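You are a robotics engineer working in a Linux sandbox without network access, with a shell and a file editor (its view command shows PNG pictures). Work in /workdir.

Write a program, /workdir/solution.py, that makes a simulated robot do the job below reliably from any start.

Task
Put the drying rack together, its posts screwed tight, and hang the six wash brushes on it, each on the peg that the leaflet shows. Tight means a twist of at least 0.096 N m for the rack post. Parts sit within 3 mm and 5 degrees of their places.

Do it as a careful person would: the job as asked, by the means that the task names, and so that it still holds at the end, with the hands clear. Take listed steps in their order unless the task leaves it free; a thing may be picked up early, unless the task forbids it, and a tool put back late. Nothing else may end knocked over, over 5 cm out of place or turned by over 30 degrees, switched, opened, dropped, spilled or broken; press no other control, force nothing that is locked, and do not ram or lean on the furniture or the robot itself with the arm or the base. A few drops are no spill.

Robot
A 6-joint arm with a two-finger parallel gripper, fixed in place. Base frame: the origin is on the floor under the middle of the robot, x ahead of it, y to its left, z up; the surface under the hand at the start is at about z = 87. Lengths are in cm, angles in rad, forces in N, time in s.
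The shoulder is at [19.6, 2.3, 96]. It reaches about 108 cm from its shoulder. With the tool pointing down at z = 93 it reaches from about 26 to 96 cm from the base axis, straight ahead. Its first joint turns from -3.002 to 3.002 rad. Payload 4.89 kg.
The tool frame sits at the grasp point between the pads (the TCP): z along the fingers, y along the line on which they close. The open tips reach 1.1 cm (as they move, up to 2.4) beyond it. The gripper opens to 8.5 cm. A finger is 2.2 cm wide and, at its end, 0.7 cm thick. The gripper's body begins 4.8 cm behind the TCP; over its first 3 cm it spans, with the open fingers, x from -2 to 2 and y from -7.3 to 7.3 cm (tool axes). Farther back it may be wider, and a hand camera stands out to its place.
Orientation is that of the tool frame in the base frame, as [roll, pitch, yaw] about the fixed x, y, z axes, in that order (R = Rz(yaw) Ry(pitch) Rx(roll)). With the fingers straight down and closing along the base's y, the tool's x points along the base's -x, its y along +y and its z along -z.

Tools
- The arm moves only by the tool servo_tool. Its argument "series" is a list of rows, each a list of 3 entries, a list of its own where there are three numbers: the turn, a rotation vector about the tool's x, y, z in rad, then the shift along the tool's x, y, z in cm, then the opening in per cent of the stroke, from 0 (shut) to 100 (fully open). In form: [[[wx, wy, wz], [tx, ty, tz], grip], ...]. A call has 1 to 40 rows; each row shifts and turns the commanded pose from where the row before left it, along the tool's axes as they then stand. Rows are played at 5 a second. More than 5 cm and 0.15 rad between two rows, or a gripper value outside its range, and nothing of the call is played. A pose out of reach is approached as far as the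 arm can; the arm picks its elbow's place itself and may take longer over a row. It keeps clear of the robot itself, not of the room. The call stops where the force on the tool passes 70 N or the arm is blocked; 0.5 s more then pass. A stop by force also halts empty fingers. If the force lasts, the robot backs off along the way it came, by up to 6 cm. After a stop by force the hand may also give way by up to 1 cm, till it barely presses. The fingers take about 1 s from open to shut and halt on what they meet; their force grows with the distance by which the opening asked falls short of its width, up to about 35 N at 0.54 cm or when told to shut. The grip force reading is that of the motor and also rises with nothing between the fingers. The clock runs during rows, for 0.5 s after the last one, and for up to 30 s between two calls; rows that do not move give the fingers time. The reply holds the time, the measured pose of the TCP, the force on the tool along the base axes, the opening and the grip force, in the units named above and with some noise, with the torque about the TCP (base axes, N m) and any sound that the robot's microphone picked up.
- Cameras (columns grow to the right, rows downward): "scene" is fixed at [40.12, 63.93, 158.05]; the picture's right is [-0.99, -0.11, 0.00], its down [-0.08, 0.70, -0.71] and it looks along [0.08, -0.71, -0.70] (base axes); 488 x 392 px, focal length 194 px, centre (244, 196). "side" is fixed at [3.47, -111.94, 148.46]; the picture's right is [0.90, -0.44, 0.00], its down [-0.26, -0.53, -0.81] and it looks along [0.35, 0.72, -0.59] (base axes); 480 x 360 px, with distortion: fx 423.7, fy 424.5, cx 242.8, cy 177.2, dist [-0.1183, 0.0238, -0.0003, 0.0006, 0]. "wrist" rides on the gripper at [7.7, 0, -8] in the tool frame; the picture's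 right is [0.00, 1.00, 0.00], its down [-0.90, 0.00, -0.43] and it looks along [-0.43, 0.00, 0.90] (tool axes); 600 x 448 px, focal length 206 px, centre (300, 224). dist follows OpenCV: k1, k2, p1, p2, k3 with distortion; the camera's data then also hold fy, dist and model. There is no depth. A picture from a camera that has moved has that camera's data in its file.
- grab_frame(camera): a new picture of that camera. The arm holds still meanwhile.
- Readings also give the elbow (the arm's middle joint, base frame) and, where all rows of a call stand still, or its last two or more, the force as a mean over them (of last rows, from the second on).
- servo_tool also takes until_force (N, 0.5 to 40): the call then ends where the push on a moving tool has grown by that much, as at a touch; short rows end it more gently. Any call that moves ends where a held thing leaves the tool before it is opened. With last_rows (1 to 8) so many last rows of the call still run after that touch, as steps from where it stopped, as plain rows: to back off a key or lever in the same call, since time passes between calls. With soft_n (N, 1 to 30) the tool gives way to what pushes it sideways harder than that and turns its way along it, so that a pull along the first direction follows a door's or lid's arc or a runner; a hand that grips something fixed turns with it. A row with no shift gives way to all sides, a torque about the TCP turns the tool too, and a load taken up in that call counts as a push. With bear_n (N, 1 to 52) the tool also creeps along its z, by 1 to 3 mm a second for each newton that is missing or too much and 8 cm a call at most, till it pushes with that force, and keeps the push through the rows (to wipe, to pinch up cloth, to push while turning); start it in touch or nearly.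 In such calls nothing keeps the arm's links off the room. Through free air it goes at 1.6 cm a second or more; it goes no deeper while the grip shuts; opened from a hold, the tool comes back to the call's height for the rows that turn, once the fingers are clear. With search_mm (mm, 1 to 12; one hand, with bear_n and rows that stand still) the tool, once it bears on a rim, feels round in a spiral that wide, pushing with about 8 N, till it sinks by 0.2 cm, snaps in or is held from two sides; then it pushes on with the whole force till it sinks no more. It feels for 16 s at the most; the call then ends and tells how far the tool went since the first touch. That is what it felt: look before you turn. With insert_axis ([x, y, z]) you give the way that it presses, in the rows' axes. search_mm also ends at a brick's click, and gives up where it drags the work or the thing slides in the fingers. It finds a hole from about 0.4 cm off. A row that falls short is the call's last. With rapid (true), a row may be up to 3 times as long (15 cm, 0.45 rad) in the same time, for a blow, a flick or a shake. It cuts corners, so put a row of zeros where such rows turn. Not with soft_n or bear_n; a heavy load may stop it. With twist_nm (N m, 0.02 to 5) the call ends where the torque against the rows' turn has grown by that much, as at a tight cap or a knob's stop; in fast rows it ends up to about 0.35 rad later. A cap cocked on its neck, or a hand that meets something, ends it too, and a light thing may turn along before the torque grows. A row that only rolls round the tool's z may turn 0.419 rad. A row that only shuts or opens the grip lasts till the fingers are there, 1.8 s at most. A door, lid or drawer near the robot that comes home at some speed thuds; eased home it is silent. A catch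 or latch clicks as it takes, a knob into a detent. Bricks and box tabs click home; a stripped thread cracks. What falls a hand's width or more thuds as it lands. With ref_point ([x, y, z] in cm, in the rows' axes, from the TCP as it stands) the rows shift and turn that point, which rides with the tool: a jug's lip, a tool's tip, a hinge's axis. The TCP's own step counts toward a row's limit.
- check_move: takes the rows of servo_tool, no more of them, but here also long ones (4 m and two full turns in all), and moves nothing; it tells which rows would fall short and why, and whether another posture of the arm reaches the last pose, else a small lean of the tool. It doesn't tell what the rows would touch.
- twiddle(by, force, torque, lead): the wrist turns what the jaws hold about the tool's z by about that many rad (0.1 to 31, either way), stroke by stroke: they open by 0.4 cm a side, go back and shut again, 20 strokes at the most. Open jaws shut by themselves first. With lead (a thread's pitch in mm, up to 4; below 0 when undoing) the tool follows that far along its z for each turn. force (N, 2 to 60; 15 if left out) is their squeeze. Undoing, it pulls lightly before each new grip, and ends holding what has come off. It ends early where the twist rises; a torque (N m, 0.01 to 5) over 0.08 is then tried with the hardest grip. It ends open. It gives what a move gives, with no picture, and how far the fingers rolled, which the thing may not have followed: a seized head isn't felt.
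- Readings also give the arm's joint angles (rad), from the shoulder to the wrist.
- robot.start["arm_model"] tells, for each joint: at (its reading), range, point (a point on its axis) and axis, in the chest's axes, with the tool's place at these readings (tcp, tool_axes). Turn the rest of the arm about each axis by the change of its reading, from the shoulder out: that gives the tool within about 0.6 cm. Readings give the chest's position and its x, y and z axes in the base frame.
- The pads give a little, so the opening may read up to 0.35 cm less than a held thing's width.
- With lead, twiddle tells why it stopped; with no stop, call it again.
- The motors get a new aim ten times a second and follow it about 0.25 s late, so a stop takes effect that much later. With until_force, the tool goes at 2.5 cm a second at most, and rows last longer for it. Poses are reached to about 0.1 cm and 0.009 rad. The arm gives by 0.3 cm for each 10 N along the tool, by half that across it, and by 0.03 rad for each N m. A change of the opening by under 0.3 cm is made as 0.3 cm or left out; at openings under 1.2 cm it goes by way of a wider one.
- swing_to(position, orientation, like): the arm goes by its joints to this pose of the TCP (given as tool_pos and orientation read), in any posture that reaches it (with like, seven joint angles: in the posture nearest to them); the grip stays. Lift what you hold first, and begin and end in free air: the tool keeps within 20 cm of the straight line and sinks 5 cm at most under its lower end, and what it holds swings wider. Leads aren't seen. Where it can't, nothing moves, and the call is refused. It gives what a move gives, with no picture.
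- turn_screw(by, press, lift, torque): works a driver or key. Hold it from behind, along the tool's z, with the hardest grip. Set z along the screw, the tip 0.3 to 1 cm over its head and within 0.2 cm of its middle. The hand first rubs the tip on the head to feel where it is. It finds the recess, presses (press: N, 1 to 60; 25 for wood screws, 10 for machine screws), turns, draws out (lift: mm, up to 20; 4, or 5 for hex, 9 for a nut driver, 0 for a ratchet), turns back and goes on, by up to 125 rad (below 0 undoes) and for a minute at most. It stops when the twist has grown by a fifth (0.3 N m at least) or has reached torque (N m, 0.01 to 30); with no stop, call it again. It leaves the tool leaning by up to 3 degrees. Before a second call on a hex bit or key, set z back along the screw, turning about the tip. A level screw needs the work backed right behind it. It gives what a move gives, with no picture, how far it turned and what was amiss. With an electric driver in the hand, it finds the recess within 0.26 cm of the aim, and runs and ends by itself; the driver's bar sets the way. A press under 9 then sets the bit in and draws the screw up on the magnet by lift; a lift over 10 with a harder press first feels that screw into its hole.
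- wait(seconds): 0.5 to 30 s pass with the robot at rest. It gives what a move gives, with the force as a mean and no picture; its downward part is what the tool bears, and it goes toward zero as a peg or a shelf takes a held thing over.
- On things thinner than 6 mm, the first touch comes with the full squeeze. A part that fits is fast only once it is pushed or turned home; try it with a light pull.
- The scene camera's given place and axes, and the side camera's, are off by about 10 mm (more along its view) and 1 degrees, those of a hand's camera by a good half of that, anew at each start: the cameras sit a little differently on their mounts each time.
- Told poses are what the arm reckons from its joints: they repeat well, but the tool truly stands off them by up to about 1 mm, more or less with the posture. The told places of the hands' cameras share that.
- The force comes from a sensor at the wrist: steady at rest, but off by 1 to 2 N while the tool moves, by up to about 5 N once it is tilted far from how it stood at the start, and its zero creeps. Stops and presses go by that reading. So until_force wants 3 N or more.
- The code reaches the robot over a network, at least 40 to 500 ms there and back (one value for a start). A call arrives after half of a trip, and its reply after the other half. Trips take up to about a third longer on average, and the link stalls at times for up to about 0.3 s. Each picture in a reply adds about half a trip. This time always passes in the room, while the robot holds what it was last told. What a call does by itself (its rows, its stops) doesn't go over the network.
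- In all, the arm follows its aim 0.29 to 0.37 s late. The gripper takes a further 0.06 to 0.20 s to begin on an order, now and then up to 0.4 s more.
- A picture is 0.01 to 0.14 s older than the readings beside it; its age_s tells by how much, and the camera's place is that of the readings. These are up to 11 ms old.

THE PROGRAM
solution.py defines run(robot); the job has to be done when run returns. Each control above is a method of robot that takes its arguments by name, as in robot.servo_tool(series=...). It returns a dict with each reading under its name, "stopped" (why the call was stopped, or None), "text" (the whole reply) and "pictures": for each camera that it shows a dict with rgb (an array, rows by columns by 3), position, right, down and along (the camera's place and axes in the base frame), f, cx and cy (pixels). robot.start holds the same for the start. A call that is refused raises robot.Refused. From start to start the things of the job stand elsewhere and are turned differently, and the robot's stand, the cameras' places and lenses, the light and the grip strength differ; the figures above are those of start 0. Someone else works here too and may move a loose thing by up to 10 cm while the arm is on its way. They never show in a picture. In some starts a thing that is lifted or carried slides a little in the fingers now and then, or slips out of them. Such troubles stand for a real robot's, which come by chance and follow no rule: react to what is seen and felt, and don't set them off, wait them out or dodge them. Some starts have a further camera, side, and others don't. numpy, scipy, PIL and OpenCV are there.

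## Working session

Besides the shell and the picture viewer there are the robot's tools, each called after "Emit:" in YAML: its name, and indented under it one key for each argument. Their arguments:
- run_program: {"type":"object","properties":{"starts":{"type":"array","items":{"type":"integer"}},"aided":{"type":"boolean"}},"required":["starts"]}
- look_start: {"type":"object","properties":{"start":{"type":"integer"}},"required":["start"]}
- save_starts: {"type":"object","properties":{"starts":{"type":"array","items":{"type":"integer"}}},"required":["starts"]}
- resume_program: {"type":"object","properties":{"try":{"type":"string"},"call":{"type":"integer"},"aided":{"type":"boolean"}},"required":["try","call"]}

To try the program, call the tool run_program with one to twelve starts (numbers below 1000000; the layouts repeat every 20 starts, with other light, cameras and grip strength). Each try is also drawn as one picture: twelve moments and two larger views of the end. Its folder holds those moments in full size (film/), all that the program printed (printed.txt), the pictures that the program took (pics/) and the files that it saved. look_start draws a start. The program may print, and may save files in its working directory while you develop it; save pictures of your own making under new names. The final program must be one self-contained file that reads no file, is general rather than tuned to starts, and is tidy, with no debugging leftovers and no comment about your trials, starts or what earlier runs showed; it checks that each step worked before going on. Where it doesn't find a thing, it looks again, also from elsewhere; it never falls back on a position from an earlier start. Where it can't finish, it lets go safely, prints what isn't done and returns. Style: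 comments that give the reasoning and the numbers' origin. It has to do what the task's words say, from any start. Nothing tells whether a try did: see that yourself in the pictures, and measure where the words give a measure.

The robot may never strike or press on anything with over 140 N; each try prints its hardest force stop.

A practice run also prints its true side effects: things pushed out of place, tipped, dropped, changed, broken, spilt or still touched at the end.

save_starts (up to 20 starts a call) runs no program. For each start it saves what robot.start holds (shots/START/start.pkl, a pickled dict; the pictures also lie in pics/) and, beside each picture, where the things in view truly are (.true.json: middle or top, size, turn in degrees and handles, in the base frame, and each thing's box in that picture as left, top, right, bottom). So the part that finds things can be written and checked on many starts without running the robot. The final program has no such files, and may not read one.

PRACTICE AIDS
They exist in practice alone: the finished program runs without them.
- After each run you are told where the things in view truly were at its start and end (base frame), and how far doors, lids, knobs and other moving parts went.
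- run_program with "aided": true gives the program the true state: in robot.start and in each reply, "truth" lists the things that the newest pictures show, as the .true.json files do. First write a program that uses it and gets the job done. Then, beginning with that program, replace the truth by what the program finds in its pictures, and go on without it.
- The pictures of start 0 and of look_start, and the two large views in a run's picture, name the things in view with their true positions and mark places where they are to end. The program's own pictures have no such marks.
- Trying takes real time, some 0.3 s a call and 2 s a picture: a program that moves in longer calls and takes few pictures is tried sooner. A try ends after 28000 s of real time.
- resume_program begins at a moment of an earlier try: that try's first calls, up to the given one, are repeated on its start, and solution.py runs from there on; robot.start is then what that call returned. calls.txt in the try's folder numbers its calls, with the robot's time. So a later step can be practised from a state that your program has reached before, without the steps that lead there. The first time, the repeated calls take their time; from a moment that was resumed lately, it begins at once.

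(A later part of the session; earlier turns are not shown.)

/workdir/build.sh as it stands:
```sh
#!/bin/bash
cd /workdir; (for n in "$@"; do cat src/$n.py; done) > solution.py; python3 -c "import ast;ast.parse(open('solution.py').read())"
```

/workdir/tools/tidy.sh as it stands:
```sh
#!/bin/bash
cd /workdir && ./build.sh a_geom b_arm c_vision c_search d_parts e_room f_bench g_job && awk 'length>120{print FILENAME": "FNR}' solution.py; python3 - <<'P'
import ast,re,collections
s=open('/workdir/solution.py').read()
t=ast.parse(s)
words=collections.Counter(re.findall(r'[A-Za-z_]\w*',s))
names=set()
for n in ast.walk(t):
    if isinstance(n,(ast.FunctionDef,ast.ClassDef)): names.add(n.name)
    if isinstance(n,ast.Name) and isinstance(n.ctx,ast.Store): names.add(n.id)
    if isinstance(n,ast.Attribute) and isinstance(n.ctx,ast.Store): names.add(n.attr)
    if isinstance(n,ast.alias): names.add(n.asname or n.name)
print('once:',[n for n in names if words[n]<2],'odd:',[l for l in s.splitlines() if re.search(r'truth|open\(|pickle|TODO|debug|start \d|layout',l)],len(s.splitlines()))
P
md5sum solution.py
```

View /workdir/runs/066_start387/film.png

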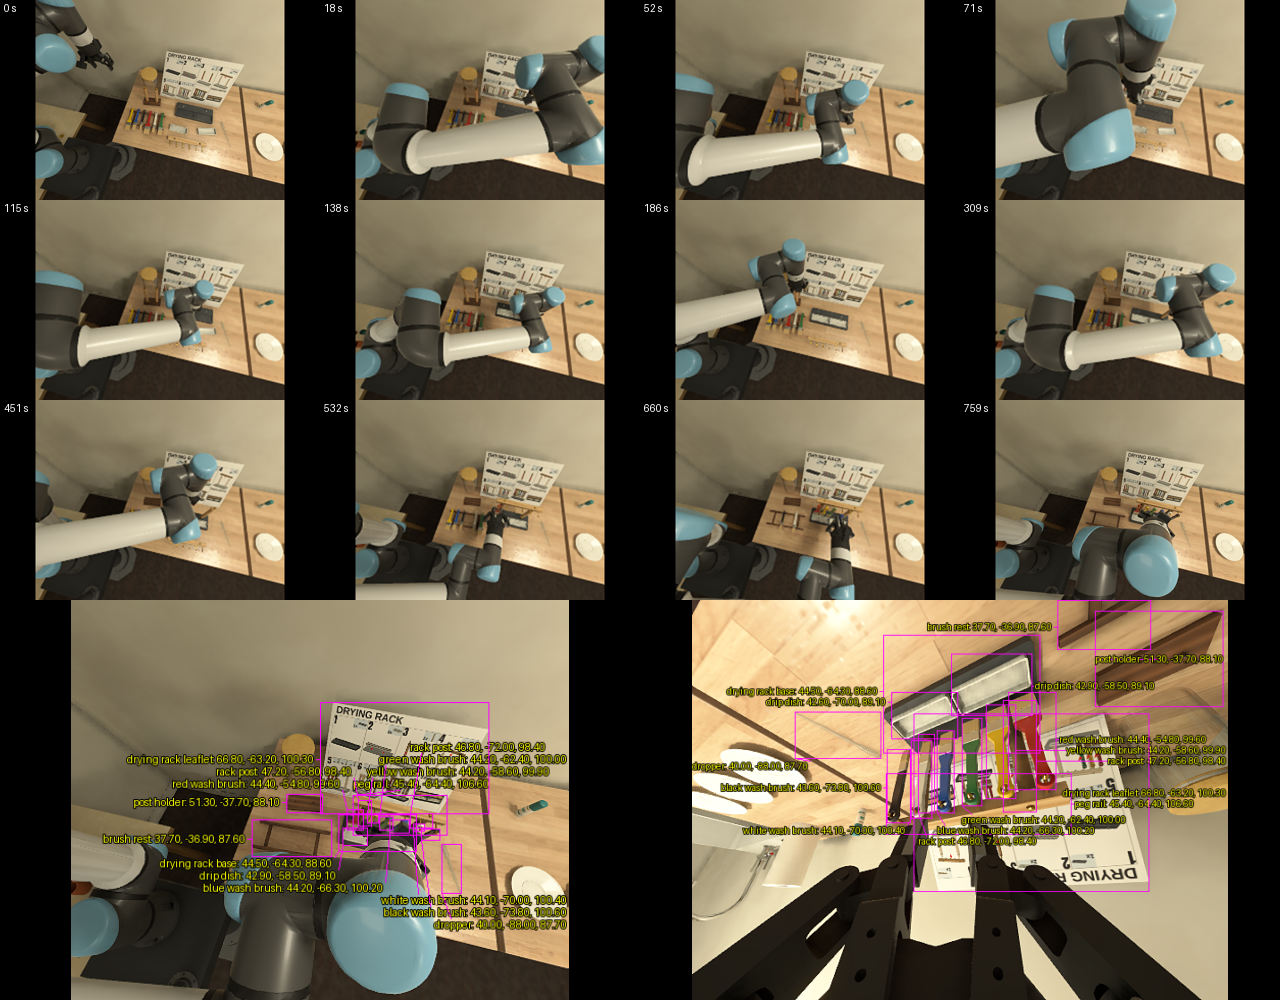

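```bash
cd /workdir && cat src/g_job.py
```

```text
# ---------------------------------------------------------------------------------------------
# Handling: taking a thing, bringing it to its seat, and letting go.
# ---------------------------------------------------------------------------------------------
class Handler(Bench):
    """A berth is a list of poses that a thing is to go through, the last being its seat."""

    def drawn_back(self, T, distance):
        """The pose drawn back along the fingers. Where the arm is too short for that, the hand leans."""
        back = T @ shift(z=-distance)
        for away in (0.0, 0.1, 0.2):
            leaning = pose(back[:3, 3]) @ self.outward(back[:3, 3], away) @ pose(turn=back[:3, :3])
            q = self.arm.chain.joints(leaning)
            if q is not None and q[2] > 0.4:
                break
        return leaning

    def free_grips(self, thing, T, grips):
        """The grips that the hand can take on a thing at T; tight ones come last."""
        grips = [grip for grip in grips if (T @ grip.T)[2, 2] < -0.6]  # from above, within 53 degrees
        rooms = {width: self.room(thing, width=width, loaded=False) for width in {grip.opening for grip in grips}}
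        gaps = [min(rooms[grip.opening].gap(T @ grip.T, self.drawn_back(T @ grip.T, grip.clear)), 0.4)
                for grip in grips]
        return [grips[k] for k in np.argsort(np.negative(gaps), kind="stable") if gaps[k] > 0.12]

    def rough_grips(self, thing):
        """Grips from above, all along a flat thing, however it lies."""
        part, frame, grips = thing.part, level(0, 0, self.table, heading(thing.T)), []
        places = part.edges.place
        for along, deep in itertools.product(part.middle[0] + 1.9 * np.array([0, 1, -1, 2, -2, 3, -3]), (True, False)):
            piece = apply(inv(frame) @ thing.T, places[np.abs(places[:, 0] - along) < 1.1])  # what the pads cover
            if np.abs(along - part.middle[0]) < np.ptp(places[:, 0]) / 2 - 0.8:
                (x, y, z), (_, width, height) = (piece.min(0) + piece.max(0)) / 2, np.ptp(piece, axis=0)
                tips = (x, y, max(z - 0.25 - deep * min(height / 2, 1.0), 0.13))
                grips += [Grip(tips, width, round(width + 1.2, 1), lean, flip, frame=inv(thing.T) @ frame, rough=True)
                          for lean in (*LEANS, 0.7, -0.7) for flip in FLIPS]
        return grips

    def berth_for(self, thing, grip, hold, berths, reserve=0.0):
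        """The first of the berths at which the hand has room to bring the thing and to draw back."""
        room = self.room(thing, width=grip.opening, loaded=False)
        room.reserve = reserve
        for k, berth in enumerate(berths):
            hands = [T @ hold for T in berth]
            if room.gap(*hands, self.drawn_back(hands[-1], grip.clear)) > reserve:
                return k
        return None

    def serving(self, thing, grips, berths):
        """The grips that serve at a berth; first those that leave play for a slide in the fingers."""
        return (grip for reserve in (0.1, 0.02) for grip in grips
                if self.berth_for(thing, grip, grip.T, berths, reserve) is not None)

    def approach(self, T, grips):
        """Bring the open hand before a thing at T, for the first of these grips that a way leads to."""
        for grip in grips:
            if abs(self.arm.width - grip.opening) > 0.25:
                self.arm.fingers(grip.opening)
            way = self.way_to(self.drawn_back(T @ grip.T, grip.clear))
            if way:
                self.arm.go(*way)
                return grip
        return None

    def take(self, thing, berths, grips=None):
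        """Grip a thing, if possible in a way that serves at a berth, after a last close look."""
        name, free = thing.part.name, self.free_grips(thing, thing.T, grips or thing.part.grips)
        rough = self.free_grips(thing, thing.T, self.rough_grips(thing)) if thing in self.flat else []
        choice = [grip for kind in (self.serving(thing, free, berths), free, rough)
                  for grip in sorted(kind, key=thing.tried.count)]
        choice.sort(key=lambda grip: sum(norm(grip.place - place) < 1.1 for place in thing.missed))
        grip = self.approach(thing.T, choice)
        if grip is None:
            thing.lost = True
            self.drag_clear(thing)
            raise Trouble("the fingers can't get at the %s as it lay" % name)
        thing.tried.append(grip)  # a further try takes another grip, and so has another view
        found = self.measure(thing, thing.T, [self.snap()], IN_PLANE)
        if not found.good:
            thing.lost = True
            raise Trouble("the %s is not where it was" % name)
        self.settle(thing, found.T)
        at = thing.T @ grip.T
        thing.missed.append(grip.place)
        if self.room(thing, width=grip.opening).gap(at) < 0.05:
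            raise Trouble("the %s lies too close to something for this grip" % name)
        thing.lost, thing.tight = True, False  # until it is in the hand: a failed grip may shift it
        self.arm.go(self.drawn_back(at, grip.clear - 1.0), stride=1.0)
        if self.arm.feel(at, 6.0, stride=0.5) and apart(self.arm.T, at) > 0.3:
            raise Trouble("the fingers met something %.1f cm before the %s" % (apart(self.arm.T, at), name))
        self.shut_hand(thing, grip)

    def drag_clear(self, thing):
        """Draw a lying thing sideways, away from what it lies against, with the finger tips resting
        on it. A post rolls under them and goes half as far, so they start as far back as they can."""
        part, along = thing.part, thing.T[:3, np.argmax(thing.part.size)]
        if thing is self.base or abs(along[2]) > 0.5:
            return
        top = apply(thing.T, part.edges.place)[:, 2].max() + tip_reach(self.arm.fingers(1.4))
        room, side = self.room(thing), unit(np.cross(along, Z))
        away = max((side, -side), key=lambda way: room.distances(
            frame_points(part.blocks(pose(1.5 * way) @ thing.T)))[1:].min())
        for back, flip in itertools.product((0.7, 0.0), FLIPS):
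            at = pose(np.r_[thing.middle[:2], top] - back * away) @ hand_turn(bearing(away) + flip)
            drag = pose((1.8 + 2 * back) * away)
            way = room.gap(at, drag @ at) > -0.05 and self.way_to(raised(at, 1.5))
            if way:
                self.arm.go(*way)
                self.arm.feel(raised(at, self.table + tip_reach(1.4) - top), 4.0)
                pressed = raised(self.arm.T, -0.15)
                self.arm.play(self.arm.route([pressed, drag @ pressed], stride=0.15), settle=3)
                return self.lift(3.0)

    def shut_hand(self, thing, grip):
        width = self.arm.fingers(grip.shut)
        if grip.rough and width > 0.3:
            grip.width = width
        if abs(width - grip.width) > 0.35:
            self.arm.fingers(grip.opening)
            raise Trouble("the fingers shut to %.1f cm on the %s" % (width, thing.part.name))
        self.held, self.grip, self.hold = thing, grip, inv(thing.T) @ self.arm.T
        thing.lost, thing.seat, thing.missed = False, None, []

    def lift(self, height):
        self.arm.go(raised(self.arm.aim, height), stride=0.7)

    def lift_off(self, height):
        """Lift the held thing off its place. It can slide in the fingers and stay behind, on its pin
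        or among its neighbours, so before it is carried it is looked at, and lifted by what it lacks."""
        def lowest():
            return apply(self.held.T, self.held.part.edges.place)[:, 2].min()

        wanted = lowest() + height
        self.lift(height)
        for _ in range(0 if self.grip.rough else 3):
            self.regard_held(self.snap())
            if lowest() > wanted - 0.5:
                break
            self.lift(wanted - lowest())

    def hold_lost(self):
        """Whether the held thing is gone. The pads' give makes a held thing read up to 0.35 cm narrower."""
        return self.arm.emptied or self.arm.width < self.grip.width - 0.35

    def open_hand(self):
        self.held.T, self.held.lost, self.held = self.arm.T @ inv(self.hold), True, None
        self.arm.fingers(self.grip.opening)

    def let_go(self):
        self.open_hand()
        self.arm.go(self.drawn_back(self.arm.aim, self.grip.clear), stride=1.0)

    def regard_held(self, view):
        """See how the thing sits in the fingers: it can slide along the pads and turn between them.
        So near the camera a long slide is beyond one fit's reach, and is tried step by step downward."""
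        if self.hold_lost():
            raise Trouble("it slipped out of the fingers")
        T = view.hand @ inv(self.hold)
        guesses = [(T, (0.15, 0.06, 0.05, 0.006, 0.015, 0.01))]
        guesses += [(raised(T, -drop), (0.25, 0.08, 0.3, 0.01, 0.025, 0.02)) for drop in np.arange(0.2, 3, 0.5)]
        guesses += [(T, (far, 0.1, far, 0.015, 0.2 * far, 0.02)) for far in (0.5, 1.2, 2.5)]
        found = self.follow(self.held, [view], guesses, self.hold @ shift(z=1.5))
        if found.score < 0.4:
            name = self.held.part.name
            self.set_down()
            raise Trouble("the %s can't be made out in the fingers" % name)
        self.held.T, self.hold = found.T, inv(found.T) @ view.hand

    def regard_host(self, host, views):
        """See where the base or the rail is now. True if it is seen."""
        base, rail = self.base, self.rail
        if host is base:
            found = self.follow(base, views, [(base.T, (far, 0, 0, 0.08 * far)) for far in (0.08, 0.3, 1.0)])
            if found.good:
                self.settle(base, found.T)
            return found.good
        # The whole rack tells where its rail is, even if the fingers hide that. The rail itself
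        # tells how far the brushes have tipped it over the front of the posts' shoulders.
        rack, edge = self.measure(base, base.T, views, (0.2, 0.2, 0.1, 0.004, 0.004, 0.01), RAIL_SEAT), shift(y=-0.9)
        found = self.measure(rail, rack.T @ rail.seat, views, (0.03, 0.03, 0.02, 0.02, 0.001, 0.002), edge)
        if rack.good or found.good:
            tipped = np.clip(step_between(rack.T @ RAIL_SEAT, found.T)[3], 0, 0.08)
            rail.T, rail.seat = found.T, RAIL_SEAT @ edge @ spin(X, tipped) @ inv(edge)
        return rack.good or found.good

    def bring(self, thing, host, seats, stand_offs, lift, low_over=None):
        """Bring a thing to the last stand-off before one of its seats on the host, and return that
        seat. At each stand-off one view shows both the thing and the host, so that the errors of
        the camera and of the arm cancel."""
        def berths():
            return [[host.T @ shift(*offset) @ seat for offset in [*stand_offs, (0, 0, 0)]] for seat in seats]

        if not self.held:
            self.take(thing, berths())
            self.lift_off(lift)
        k = None if self.grip.rough else self.berth_for(thing, self.grip, self.hold, berths())
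        if k is None:
            self.set_down(lambda T: any(self.serving(thing, self.free_grips(thing, T, thing.part.grips), berths())))
            raise Trouble("the %s has to be taken another way" % thing.part.name)
        if low_over is not None and (self.arm.T @ inv(self.hold))[2, 3] < self.table + 6:
            # Carry it low over the table, and raise it only in front of the rack.
            via = self.base.T @ low_over @ self.hold
            if self.room().gap(via) > 0.5 and self.way_to(via):
                self.travel(via)
        last = len(stand_offs) - 1
        for stage in [*range(last + 1), last, last]:
            self.travel(berths()[k][stage] @ self.hold)
            view = self.snap()
            self.regard_held(view)
            if not self.regard_host(host, [view]):
                self.base.lost = True
                raise Trouble("the %s is not where it was" % host.part.name)
            error = step_between(berths()[k][stage], thing.T)
            if stage == last and norm(error[:3]) < 0.25 and norm(error[3:]) < 0.03:
                break
        self.arm.go(berths()[k][last] @ self.hold, stride=0.5)
        # The arm's least turn, 0.009 rad, moves a post's foot by 0.13 cm: make up for it by a shift.
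        for _ in range(2):
            error = np.array(stand_offs[last]) - self.offset(host, seats[k])
            if norm(error) > 0.07:
                self.arm.go(pose(host.T[:3, :3] @ error) @ self.arm.aim)
        return seats[k]

    def offset(self, host, seat):
        """Where the held thing is, from its seat, in the host's axes."""
        return (inv(host.T) @ self.arm.T @ inv(self.hold))[:3, 3] - seat[:3, 3]

    def lower(self, seat, enough):
        """Lower the held thing onto its seat on the base, by feel. If it stops higher than `enough`
        it bears on a rim: then rub it round in small circles till it drops in, or take it up again."""
        start, high = self.arm.aim, self.offset(self.base, seat)[2]
        bottom = raised(start, -high - 0.5)
        for radius in (0.0, 0.2, 0.35, 0.5):  # friction takes 0.1 cm off each
            if radius:
                pressed = raised(start, self.arm.T[2, 3] - start[2, 3] - 0.17)  # the arm gives this much at 5 N
                self.arm.play([shift(x, y) @ pressed for x, y in circle(0, 0, radius)[::2]] + [pressed])
            self.arm.feel(bottom, 9.0, stride=0.2)
            high = self.offset(self.base, seat)[2]
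            if high < enough:
                return
        self.arm.go(start, stride=0.5)
        raise Trouble("the %s stopped %.1f cm over its seat" % (self.held.part.name, high))

    def set_down(self, serves=lambda T: True):
        """Lay the held thing on a free patch of table, if possible in a pose that serves."""
        part, rough, room = self.held.part, self.grip.rough, self.room(width=self.grip.opening)
        poses = [level(x, y, 0, yaw + np.pi / 2) @ pose(-apply(rest, part.middle) * (1, 1, 0)) @ rest
                 for rest in (part.rests[0], np.eye(4)) for y in (-13, -17, -10, -20)
                 for x in (0, -5, 5, -10, 10) for yaw in ROUND]
        # Other people's things lie to the right of the patch where the parts were laid out.
        poses = [self.desk @ T for T in poses if apply(T, part.edges.place)[:, 0].max() < 13.5]
        rolled = spin(X, np.arctan2(*self.held.T[2, 1:3]) if rough else 0.0)  # the fingers stay upright
        hands = [(T, room.grounded(T @ rolled @ self.hold, self.table + 0.1)) for T in poses]
        roomy = [(T, hand) for T, hand in hands if hand[2, 2] < -0.6
                 and room.gap(hand, raised(hand, 3), hand @ shift(z=-5)) > (3.0 if rough else 1.2)]
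        for _, hand in itertools.chain((pair for pair in roomy if serves(pair[0])), roomy):
            way = self.way_to(raised(hand, 3))
            if way:
                self.arm.go(*way)
                self.arm.feel(raised(hand, -1.5), 4.0)
                return self.ease_over() if rough and self.arm.width < part.size[2] + 0.3 else self.let_go()
< truncated lines 263-338 >
...grips(thing):
            return self.free_grips(thing, thing.T, thing.part.grips)

        places = [thing.T for thing in self.things]
        self.settle(self.base, T)
        fine = all(thing.seat is not None or thing.lost or len(grips(thing)) > 3 for thing in (*self.dishes, self.rail))
        for thing, seat in zip((*self.dishes, *self.posts, self.rail), (*DISH_SEATS, *POST_SEATS, RAIL_SEAT)):
            thing.T = T @ seat
        fine = fine and all(brush.lost or any(self.serving(brush, grips(brush), [[self.rail.T @ seat]]))
                            for brush, seat in zip(self.brushes, BRUSH_SEATS))
        for thing, place in zip(self.things, places):
            thing.T = place
        return fine

    def best_stand(self, sliding):
        """The nearest place for the base where it faces the front, leaves room for the fingers
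        round the other things, and has its studs in reach. If it is to slide, the way must be free."""
        now, room = inv(self.desk) @ self.base.T, self.room(self.base, loaded=False)

        def gap(T):
            return room.distances(frame_points(BASE.blocks(self.desk @ T)[:1]))[3:].min()

        def cost(T):
            return (apart(T, now) + 10 * abs(np.sin(heading(T) - heading(now)))
                    + 20 * max(self.shortfall(self.desk @ T) + 0.6, 0) + 6 * max(2.2 - gap(T), 0))

        # The leaflet may stand askew by a quarter: the more to a side, the more to the front.
        stands = [level(x, y, 0, yaw) for x in np.arange(-10, 11.0) for y in np.arange(-14, 0.1, 0.5)
                  for yaw in np.arange(-6, 7) * 0.1 if y <= -0.25 * abs(x) - 12.2 * abs(yaw) - 0.4]
        least = min(0.7, gap(now)) - 0.1
        for T in sorted(stands, key=cost):
            between = [now @ nudge(step_between(now, T) * s) for s in np.linspace(0, 1, 8)[1:-1]] if sliding else []
            if gap(T) > 0.7 and all(gap(step) > least for step in between) and self.workable(self.desk @ T):
                return self.desk @ T
        return self.desk

    def turn_base(self):
        """The brushes can't be hung from the leaflet's side, so the recesses must face the front."""
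        base = self.base
        self.know(base)
        if not self.held and base.T[2, 3] < self.table + 0.35 and base.T[:3, 1] @ self.desk[:3, 1] > 0.94:
            return
        goal = self.best_stand(False)
        if not self.held:
            self.take(base, [[raised(goal, CARRY), goal]])
        # It is turned in front of its place, clear of the leaflet, the way round that the wrist
        # allows. It can tip in the fingers, so it is looked at, and levelled, stage by stage.
        start, (x, y, _) = self.on_table(self.arm.T @ inv(self.hold)), apply(self.desk, (0, -7.5, 0))
        yaws = [heading(T @ inv(self.hold)) for T in self.arm.way(start @ self.hold, goal @ self.hold, swing=1.1)]
        for T in [start, *(level(x, y, self.table, yaw) for yaw in [heading(start), *yaws]), goal]:
            for _ in range(2):
                self.arm.go(raised(T, CARRY) @ self.hold, stride=1.0, swing=0.08)
                self.regard_held(self.snap())
                if lean(base.T) < 0.04:
                    break
        self.arm.go(raised(goal, CARRY) @ self.hold, stride=1.0)
        self.arm.feel(raised(goal, -0.6) @ self.hold, 12.0)  # the base weighs 10 N
        self.leave_base()

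    def draw_base(self):
        """Slide the base, with its dishes, nearer if a stud is out of reach."""
        base = self.base
        for _ in range(3):
            if self.held:
                self.leave_base()
            self.know(base)
            if self.shortfall(base.T) < 0.5 or any(post.tight for post in self.posts):
                return
            goal = self.best_stand(True)
            if self.shortfall(goal) > self.shortfall(base.T) - 0.5:
                return
            self.take(base, [[goal]], FILLED_BASE_GRIPS)
            self.arm.feel(goal @ self.hold, 30.0, stride=0.5)
            self.leave_base()

    def leave_base(self):
        base = self.base
        self.let_go()
        self.settle(base, self.on_table(base.T))
        if not self.regard_host(base, self.look(base.middle, 20, (0, 0.8, -0.8))):
            base.lost = True
            raise Trouble("the base is not where it was put")

    # The parts, in the leaflet's order.

    def put_dish(self, k):
        dish, seat = self.dishes[k], DISH_SEATS[k]
        self.know(dish)
        if self.seated(dish, seat):
            return
        seats = sorted((seat, seat @ spin(Z, np.pi)), key=lambda T: -(self.base.T @ T)[:3, 0] @ dish.T[:3, 0])
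        # Over its recess the dish hides that recess's ends, so the first look is from in front of it.
        self.lower(self.bring(dish, self.base, seats, [(0, -4.5, 2.0), (0, 0, 1.6)], 2.0), 0.3)
        self.let_go()
        self.confirm(dish, seat, [self.snap()])

    def put_post(self, k):
        post, seat = self.posts[k], POST_SEATS[k]
        self.know(post)
        if post.tight and self.seated(post, seat):
            return
        # Before it is screwed, the post rests 0.45 cm over its seat; on top of the stud, 1.25 cm.
        if self.held or POST.astray(post.T, self.base.T @ raised(seat, 0.3)) > 1.2:
            seats = [seat @ spin(Z, turn - np.pi / 2) for turn in ROUND]
            # It is carried 5.7 cm over the table: should it slide by 2 cm, it still clears pins and studs.
            self.lower(self.bring(post, self.base, seats, [(0, -1.5, 3.7), (0, 0, 2.2)], 4.5), 0.85)
            if lean(self.arm.T @ DOWN) > 0.04:
                self.let_go()
                raise Trouble("the post stands on its stud, and has to be taken from above")
        else:
            self.take(post, [], POST.grips[:len(ROUND)])
        self.screw(post, self.base.T @ seat)
        views = self.look(apply(post.T, (0, 0, 10)), 24, (0.5, -0.5, 0, 1.0, -1.0), -0.6)
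        self.confirm(post, seat, views, (0.4, 0, 0, 0))

    def screw(self, post, stud):
        """Centre the hand over the stud, and turn the post that it holds there until it is tight."""
        post.T, post.lost, self.held = stud, True, None
        self.arm.fingers(2.8)
        self.arm.go(level(*stud[:2, 3], self.arm.aim[2, 3], heading(self.arm.aim)) @ DOWN, stride=0.5)
        for _ in range(2):  # the thread has four turns of 1 mm, and a call rolls three
            self.arm.adopt(self.robot.twiddle(by=31, force=25, torque=TWIST, lead=1.0))
            post.tight = "torque asked" in self.arm.stopped
            if post.tight:
                break
        self.arm.fingers(3.6)
        self.arm.go(self.drawn_back(self.arm.aim, stud[2, 3] + POST_TOP + 3.8 - self.arm.aim[2, 3]), stride=1.0)
        if not post.tight:
            raise Trouble("the post does not come tight")

    def put_rail(self):
        rail, seat = self.rail, RAIL_SEAT
        self.know(rail)
        if self.seated(rail, seat):
            return
        self.bring(rail, self.base, [seat], [(0, -4.0, 2.8), (0, 0, 2.8)], 2.0, shift(0, -11, 2.5))
        self.lower(seat, 0.3)
        # The holes' play lets the brushes tip the rail by up to 5 degrees, unless it already bears
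        # on the pins from behind. So draw it forward by that play, 0.13 cm, before letting go.
        here, forward = self.arm.T, pose(-0.15 * self.base.T[:3, 1])
        self.arm.go(raised(here, 0.25), forward @ raised(here, 0.25), forward @ raised(here, 0.03), stride=0.1)
        self.let_go()
        self.confirm(rail, seat, [self.snap()])

    def hang_brush(self, k):
        brush, rail, seat = self.brushes[k], self.rail, BRUSH_SEATS[k]
        hung = raised(seat, -EYE_PLAY)
        self.know(brush)
        if brush.seat is not None:
            return
        if not self.held and apart(brush.T, rail.T @ hung) < 1.7:  # somewhere along its peg
            return self.square_brush(brush, hung, self.face_brush(brush, hung), 0.3)
        self.bring(brush, rail, [seat], [(0, -3.6, 0), (0, -2.5, 0)], 2.0, level(PEGS[k] / 2, -7.0, 3.0, np.pi / 2))
        start = self.arm.aim
        self.arm.feel(pose(-self.offset(rail, seat)[1] * rail.T[:3, 1]) @ start, 3.0, stride=0.2)
        if self.offset(rail, seat)[1] < -0.3:
            self.arm.go(start, stride=0.5)
            raise Trouble("the %s met the peg's knob" % brush.part.name)
        self.arm.go(raised(self.arm.aim, 0.07 - EYE_PLAY), stride=0.1)
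        self.let_go()
        self.square_brush(brush, hung, self.grip, 0.2)

    def check_brush(self, k):
        """A brush that slips from the fingers can strike those that hang, so each gets a second look."""
        self.brushes[k].seat = None
        self.hang_brush(k)

    def face_brush(self, brush, seat):
        """Bring the open hand before a brush on its peg, and return the grip that it is ready for."""
        place = self.rail.T @ seat
        grip = self.approach(place, self.serving(brush, brush.part.grips, [[place]]))
        if grip is None:
            raise Trouble("the hand can't get before the %s" % brush.part.name)
        return grip

    def regard_hung(self, brush, seat):
        """By how much a brush on its peg has slid to the front, and turned. As the peg fixes its
        height, a view from just before it tells these to 0.1 cm and 0.025 rad."""
        view = self.snap()
        self.settle(brush, self.rail.T @ seat)
        self.regard_host(self.rail, [view])
        place, doubts = self.rail.T @ seat, [(0.05, 0.06, 0.4, 0.1, 0.04, 0.02), (0.08, 0.08, 1.2, 0.3, 0.1, 0.04)]
        near, far = (self.measure(brush, place, [view], doubt, np.eye(4)) for doubt in doubts)
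        found = far if far.score > near.score + 0.05 else near
        brush.T, brush.lost = found.T, not found.good
        if brush.lost:
            raise Trouble("the %s is not seen on its peg" % brush.part.name)
        return apply(inv(place) @ found.T, (-3, 0, 0))[2], step_between(place, found.T)[3]

    def square_brush(self, brush, seat, grip, slack):
        """If the brush before the hand has slid or turned on its peg, take it again, which turns it
        square, and move it most of the way back: the measure has its error, too."""
        slid, turned = self.regard_hung(brush, seat)
        if lean(self.rail.T) > 0.04:  # about half of the task's 5 degrees
            self.level_rail()
            grip = self.face_brush(brush, seat)
            slid, turned = self.regard_hung(brush, seat)
        if abs(slid) > slack or abs(turned) > 0.07:
            here, there = (self.rail.T @ seat @ shift(z=share * slid) @ grip.T for share in (1.0, 0.2))
            self.arm.go(here, stride=0.7)
            self.shut_hand(brush, grip)
            self.arm.go(raised(here, 0.25), raised(there, 0.25), raised(there, 0.07), stride=0.1)
            self.let_go()
            slid, turned = self.regard_hung(brush, seat)
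        if abs(slid) > 0.35 or abs(turned) > 0.09:
            raise Trouble("the %s does not hang square" % brush.part.name)
        brush.seat = RAIL_SEAT @ seat

    def level_rail(self):
        """With each touch of a brush the rail creeps back on the posts, and tips. Its lower edge is
        then hindmost, so a nudge from behind, with the side of the fingers, rights it."""
        tips, back = tip_reach(self.arm.fingers(1.4)), self.base.T[:3, 1]
        for x, side, tilt in itertools.product((0, -3.8, 3.8), (-np.pi / 2, np.pi / 2), (0, 0.3, -0.3)):
            edge = self.base.T @ RAIL_SEAT @ shift(x, RAIL_HALF + 1.1, -0.4)  # a finger is 2.2 cm wide
            at = edge @ spin(Y, tilt) @ hand_turn(side) @ shift(z=-tips)
            behind = pose(1.5 * back) @ at
            way = self.room(self.rail).gap(at) > 0.5 and self.way_to(behind)
            if way:
                self.arm.go(*way)
                self.arm.feel(pose(-0.25 * back) @ at, 3.0, stride=0.1)
                self.arm.go(behind, stride=1.0)
                self.rail.T, self.rail.seat = self.base.T @ RAIL_SEAT, RAIL_SEAT
                return

    def inspect(self):
        """Look the rack over from two sides, with the hand well clear of it. What is not seen in
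        its place is to be done again. The brushes hide the posts, but the rail vouches for those."""
        target = apply(self.base.T, (0, 0, 11))
        front = self.from_front(target)
        views = [view for side in (0.45, -0.45)
                 for view in self.look(target, 27, front + side * np.array([1, 0.5, 1.6, 0]), -0.6)]
        self.regard_host(self.base, views)
        for thing in self.things:
            if thing.seat is not None and not (thing in self.posts and self.rail.seat is not None):
                fits = [self.measure(thing, thing.T, [view], (0.3, 0.2, 0.03, 0.03)) for view in views]
                there = [found.good and thing.part.astray(found.T, thing.T) < 0.8 for found in fits if found.count > 60]
                if there and not any(there):
                    thing.seat, thing.lost = None, True

    def attempt(self, name, step, *details):
        """Try a step until it works. Each try begins with what is known by then."""
        for count in range(10):
            try:
                if count:
                    self.recover()
                if count % 4 == 3:
                    self.empty_hand()  # to take the thing afresh, in another way
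                step(*details)
                return True
            except (Trouble, self.robot.Refused, ValueError) as trouble:  # the last: a fit with nothing to go by
                print("%s: %s" % (name, trouble))
                if isinstance(trouble, Missing):
                    break
        return False

    def assemble(self):
        """Go through the leaflet's steps. Only a brush can be left out without harm to the rest."""
        frame = [("turn the base", self.turn_base), ("left dish", self.put_dish, 0), ("right dish", self.put_dish, 1),
                 ("draw the base near", self.draw_base), ("right post", self.put_post, 1),
                 ("left post", self.put_post, 0), ("rail", self.put_rail)]
        brushes = [(part.name, self.hang_brush, k) for k, part in enumerate(BRUSHES)]
        for step in frame + brushes + [(name, self.check_brush, k) for name, _, k in brushes[::-1]]:
            if not self.attempt(*step):
                self.attempt("let go", self.empty_hand)
                if step in frame:
                    return

    def work(self):
        parts = [*self.dishes, *self.posts, self.rail, *self.brushes]
        if self.attempt("find the desk", self.find_desk) and self.attempt("survey", self.survey):
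            for _ in range(3):
                self.assemble()
                self.attempt("inspect", self.inspect)
                if all(thing.seat is not None for thing in parts):
                    break
        missing = [thing.part.name for thing in parts if thing.seat is None]
        print("Not in place: %s." % ", ".join(missing) if missing else "The rack is built, and the brushes hang on it.")


def run(robot):
    Job(robot).work()
```

```bash
cd /workdir && tools/tidy.sh && cp solution.py my/final_067.py && rm -rf my/src_067 && cp -r src my/src_067 && cat tools/t96.py && cat tools/t100.py | head -40
```

```text
once: [] odd: [] 2067
484a94d7a88a14a052024711ab242dd2  solution.py
import sys,numpy as np
sys.path.insert(0,'/workdir/my')
import final_056 as S
np.set_printoptions(precision=2,suppress=True,linewidth=200)
# base; dishes; rail; six brushes; posts  (x y z yaw)
R={
345:"43.0 -64.2 88.6 -99;42.3 -58.3 89.1 -99;40.4 -69.7 89.1 -99;43.9 -64.4 106.6 -99;44.0 -54.8 99.6 -99;43.5 -58.6 99.8 -100;43.1 -62.3 100.0 -99;42.3 -66.1 100.2 -99;41.8 -69.7 100.4 -99;41.0 -73.6 100.6 -99;46.7 -57.1 98.4 0;44.3 -72.1 98.4 0",
346:"54.8 -57.5 88.6 -92;53.3 -51.7 89.1 -92;53.0 -63.2 89.1 -92;55.7 -57.5 106.6 -92;54.8 -48.0 99.6 -94;54.9 -51.7 99.8 -91;54.6 -55.5 100.0 -93;54.4 -59.4 100.2 -92;54.4 -63.1 100.4 -92;54.2 -66.9 100.6 -91;57.6 -50.0 98.4 0;57.1 -65.2 98.4 0",
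347:"45.3 -64.3 88.6 -92;43.7 -58.5 89.1 -92;43.3 -70.0 89.1 -92;46.2 -64.4 106.6 -92;45.1 -54.9 99.6 -94;44.8 -58.6 99.8 -89;45.0 -62.5 100.0 -90;44.6 -66.2 100.2 -92;44.7 -70.0 100.4 -91;44.3 -73.9 100.6 -93;48.0 -56.8 98.4 0;47.5 -72.0 98.4 0",
348:"49.9 -53.6 88.6 -90;48.3 -47.9 89.1 -90;48.2 -59.5 89.1 -90;50.8 -53.6 106.6 -90;49.5 -44.2 99.6 -90;49.5 -47.9 99.8 -90;49.6 -51.7 100.0 -90;49.5 -55.6 100.2 -90;49.5 -59.3 100.4 -90;49.2 -63.2 100.6 -91;52.5 -46.1 98.4 0;52.4 -61.3 98.4 0",
349:"35.3 -63.2 88.6 -134;38.2 -57.9 89.1 -134;30.1 -66.2 89.1 -134;36.0 -63.8 106.6 -134;41.6 -56.1 99.6 -133;39.0 -58.9 99.8 -135;36.3 -61.5 100.0 -134;33.8 -64.4 100.2 -135;31.1 -67.1 100.4 -134;28.3 -69.8 100.6 -134;42.4 -59.5 98.4 0;31.8 -70.4 98.4 0",
350:"78.5 -29.6 88.6 -93;77.2 -23.7 89.1 -93;76.6 -35.3 89.1 87;79.5 -29.7 106.6 -93;78.7 -20.1 99.6 -93;78.5 -23.9 99.8 -93;78.3 -27.6 100.0 -93;78.3 -31.6 100.2 -93;78.0 -35.2 100.4 -93;77.7 -39.2 100.6 -93;81.4 -22.2 98.4 0;80.7 -37.3 98.4 0",
351:"78.3 -24.4 88.6 -83;75.9 -18.9 89.1 -83;77.4 -30.4 89.1 -83;79.2 -24.3 106.6 -83;76.7 -15.0 99.6 -82;77.3 -18.8 99.8 -83;77.6 -22.6 100.0 -83;78.1 -26.4 100.2 -83;78.7 -30.2 100.4 -83;79.1 -33.9 100.6 -82;79.8 -16.5 98.4 0;81.8 -31.6 98.4 0",
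352:"38.0 -68.4 88.6 -137;41.2 -63.2 89.1 43;32.6 -71.1 89.1 -137;38.6 -69.1 106.6 -137;44.7 -61.6 99.6 -137;41.9 -64.3 99.8 -137;39.1 -66.8 100.0 -137;36.3 -69.4 100.2 -137;33.6 -72.1 100.4 -137;30.7 -74.6 100.6 -137;45.3 -65.0 98.4 0;34.2 -75.4 98.4 0",
353:"47.8 -51.3 88.6 -91;46.2 -45.5 89.1 -91;46.0 -57.1 89.1 -91;48.7 -51.3 106.6 -91;47.4 -41.8 99.7 -91;47.4 -45.6 99.9 -91;47.3 -49.3 100.1 -91;47.2 -53.2 100.3 -91;47.3 -57.0 100.5 -91;47.0 -60.8 100.7 -91;50.4 -43.7 98.4 0;50.1 -58.9 98.4 0",
354:"46.1 -63.5 88.6 -85;43.9 -57.9 89.1 -85;45.0 -69.4 89.1 -85;47.0 -63.4 106.6 -85;44.7 -54.1 99.6 -84;45.3 -57.9 99.8 -85;45.7 -61.7 100.0 -85;46.0 -65.5 100.2 -85;46.4 -69.3 100.4 -85;46.5 -73.0 100.6 -85;48.0 -55.7 98.4 0;49.3 -70.9 98.4 0",
355:"43.5 -63.7 88.6 -77;40.5 -58.4 89.1 -77;43.1 -69.8 89.1 -77;44.3 -63.5 106.6 -77;40.9 -54.5 99.6 -77;41.9 -58.2 99.8 -77;42.6 -62.0 100.0 -77;43.5 -65.6 100.2 -77;44.4 -69.3 100.4 -77;45.1 -73.2 100.6 -77;44.2 -55.8 98.4 0;47.6 -70.6 98.4 0",
356:"47.4 -62.4 88.6 -83;44.9 -56.9 89.1 -83;46.4 -68.4 89.1 -83;48.3 -62.3 106.6 -83;45.7 -53.1 99.6 -82;46.2 -56.8 99.8 -83;46.8 -60.5 100.0 -83;47.2 -64.3 100.2 -82;48.0 -68.1 100.4 -83;47.9 -72.0 100.6 -83;48.9 -54.6 98.4 0;50.8 -69.6 98.4 0",
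}
def report(R):
  for n,s in R.items():
    a=np.array([[float(x) for x in p.split()] for p in s.split(';')])
    B=S.level(a[0,0],a[0,1],87,np.radians(a[0,3])); B=B@S.pose(-S.BASE.middle*(1,1,0))
    want=[S.apply(T,S.DISH.middle) for T in S.DISH_SEATS]+[S.apply(S.RAIL_SEAT,S.RAIL.middle)]+[S.apply(S.RAIL_SEAT@T,b.middle) for T,b in zip(S.BRUSH_SEATS,S.BRUSHES)]+[S.apply(T,S.POST.middle) for T in S.POST_SEATS]
    e=S.apply(S.inv(B),a[1:,:3])-np.array(want)
    print(n,'dish',np.linalg.norm(e[:2],axis=1),'rail',np.linalg.norm(e[2]).round(2),'posts',np.linalg.norm(e[9:],axis=1),'brush y',e[3:9,1],'z',e[3:9,2].mean().round(2),'max',np.linalg.norm(e[3:9],axis=1).max().round(2),'yaw',np.abs((a[1:10,3]-a[0,3]+90)%180-90).max())
if __name__=='__main__': report(R)
from t96 import report
R={
377:"27.0 -67.8 88.6 -144;30.7 -63.1 89.1 -144;21.3 -69.8 89.1 -144;27.5 -68.6 106.6 -144;34.4 -61.8 99.6 -145;31.4 -64.1 99.8 -144;28.4 -66.3 100.0 -144;25.3 -68.7 100.2 -145;22.2 -70.8 100.4 -144;19.0 -72.9 100.6 -145;34.7 -65.4 98.4 0;22.3 -74.3 98.4 0",
378:"48.4 -58.5 88.6 -87;46.4 -52.7 89.1 -87;47.0 -64.3 89.1 -87;49.3 -58.4 106.6 -87;47.5 -49.0 99.6 -87;47.7 -52.8 99.8 -86;47.9 -56.6 100.0 -87;48.2 -60.3 100.2 -87;48.4 -64.1 100.4 -87;48.5 -68.1 100.6 -87;50.5 -50.7 98.4 0;51.3 -65.9 98.4 0",
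379:"49.4 -58.6 88.6 -90;47.7 -52.8 89.1 -90;47.8 -64.5 89.1 -89;50.3 -58.6 106.6 -90;49.0 -49.1 99.6 -90;49.0 -52.9 99.8 -89;49.1 -56.7 100.0 -90;48.9 -60.6 100.2 -90;49.2 -64.2 100.4 -90;48.9 -68.1 100.6 -90;51.9 -51.0 98.4 0;52.0 -66.2 98.4 0",
380:"46.4 -61.9 88.6 -89;44.6 -56.2 89.1 -89;44.8 -67.8 89.1 -89;47.3 -61.9 106.6 -89;45.8 -52.4 99.6 -91;46.0 -56.1 99.8 -89;46.0 -60.1 100.0 -89;46.1 -63.9 100.2 -89;46.2 -67.6 100.4 -89;46.1 -71.4 100.6 -89;48.8 -54.3 98.4 0;49.0 -69.5 98.4 0",
381:"43.5 -54.6 88.6 -88;41.7 -48.9 89.1 -88;42.0 -60.5 89.1 -89;44.4 -54.6 106.6 -88;43.0 -45.2 99.6 -89;43.1 -49.0 99.8 -89;43.2 -52.8 100.0 -89;43.3 -56.5 100.2 -88;43.5 -60.5 100.4 -89;43.3 -64.1 100.6 -89;45.8 -47.0 98.4 0;46.2 -62.2 98.4 0",
382:"47.5 -63.0 88.6 -96;46.4 -57.1 89.1 -96;45.1 -68.6 89.1 -96;48.4 -63.2 106.6 -96;48.1 -53.6 99.6 -96;47.7 -57.4 99.8 -96;47.4 -61.2 100.1 -96;46.9 -64.9 100.2 -96;46.6 -68.8 100.4 -97;46.0 -72.4 100.6 -96;50.8 -55.8 98.4 0;49.1 -70.9 98.4 0",
383:"44.8 -65.0 88.6 -100;44.1 -59.1 89.1 -100;42.1 -70.4 89.1 -100;45.7 -65.2 106.6 -100;46.0 -55.6 99.6 -100;45.3 -59.3 99.8 -100;44.6 -63.1 100.0 -100;43.9 -66.8 100.2 -100;43.4 -70.6 100.4 -99;42.6 -74.2 100.7 -100;48.6 -58.0 98.4 0;45.9 -72.9 98.4 0",
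384:"47.4 -58.2 88.6 -85;45.2 -52.6 89.1 -85;46.3 -64.2 89.1 -85;48.3 -58.1 106.6 -85;46.1 -48.8 99.6 -85;46.4 -52.6 99.8 -85;46.8 -56.3 100.0 -85;47.2 -60.1 100.2 -85;47.7 -63.9 100.4 -85;47.8 -67.7 100.6 -85;49.2 -50.4 98.4 0;50.6 -65.5 98.4 0",
399:"49.6 -58.5 88.6 -89;47.9 -52.7 89.1 -89;48.0 -64.4 89.1 -89;50.5 -58.5 106.6 -89;49.3 -49.0 99.6 -90;48.9 -52.8 99.8 -88;48.9 -56.6 100.0 -93;49.3 -60.4 100.3 -89;49.5 -64.3 100.4 -87;49.5 -68.1 100.7 -89;52.0 -50.9 98.4 0;52.2 -66.1 98.4 0",
403:"44.7 -64.8 88.6 -99;43.9 -58.8 89.1 -99;42.1 -70.2 89.1 -99;45.5 -64.9 106.6 -99;45.7 -55.3 99.6 -99;45.1 -59.0 99.8 -99;44.5 -62.9 100.0 -99;44.0 -66.5 100.2 -100;43.4 -70.3 100.4 -99;42.6 -74.0 100.6 -99;48.3 -57.7 98.4 0;45.9 -72.7 98.4 0",
}
report(R)
```

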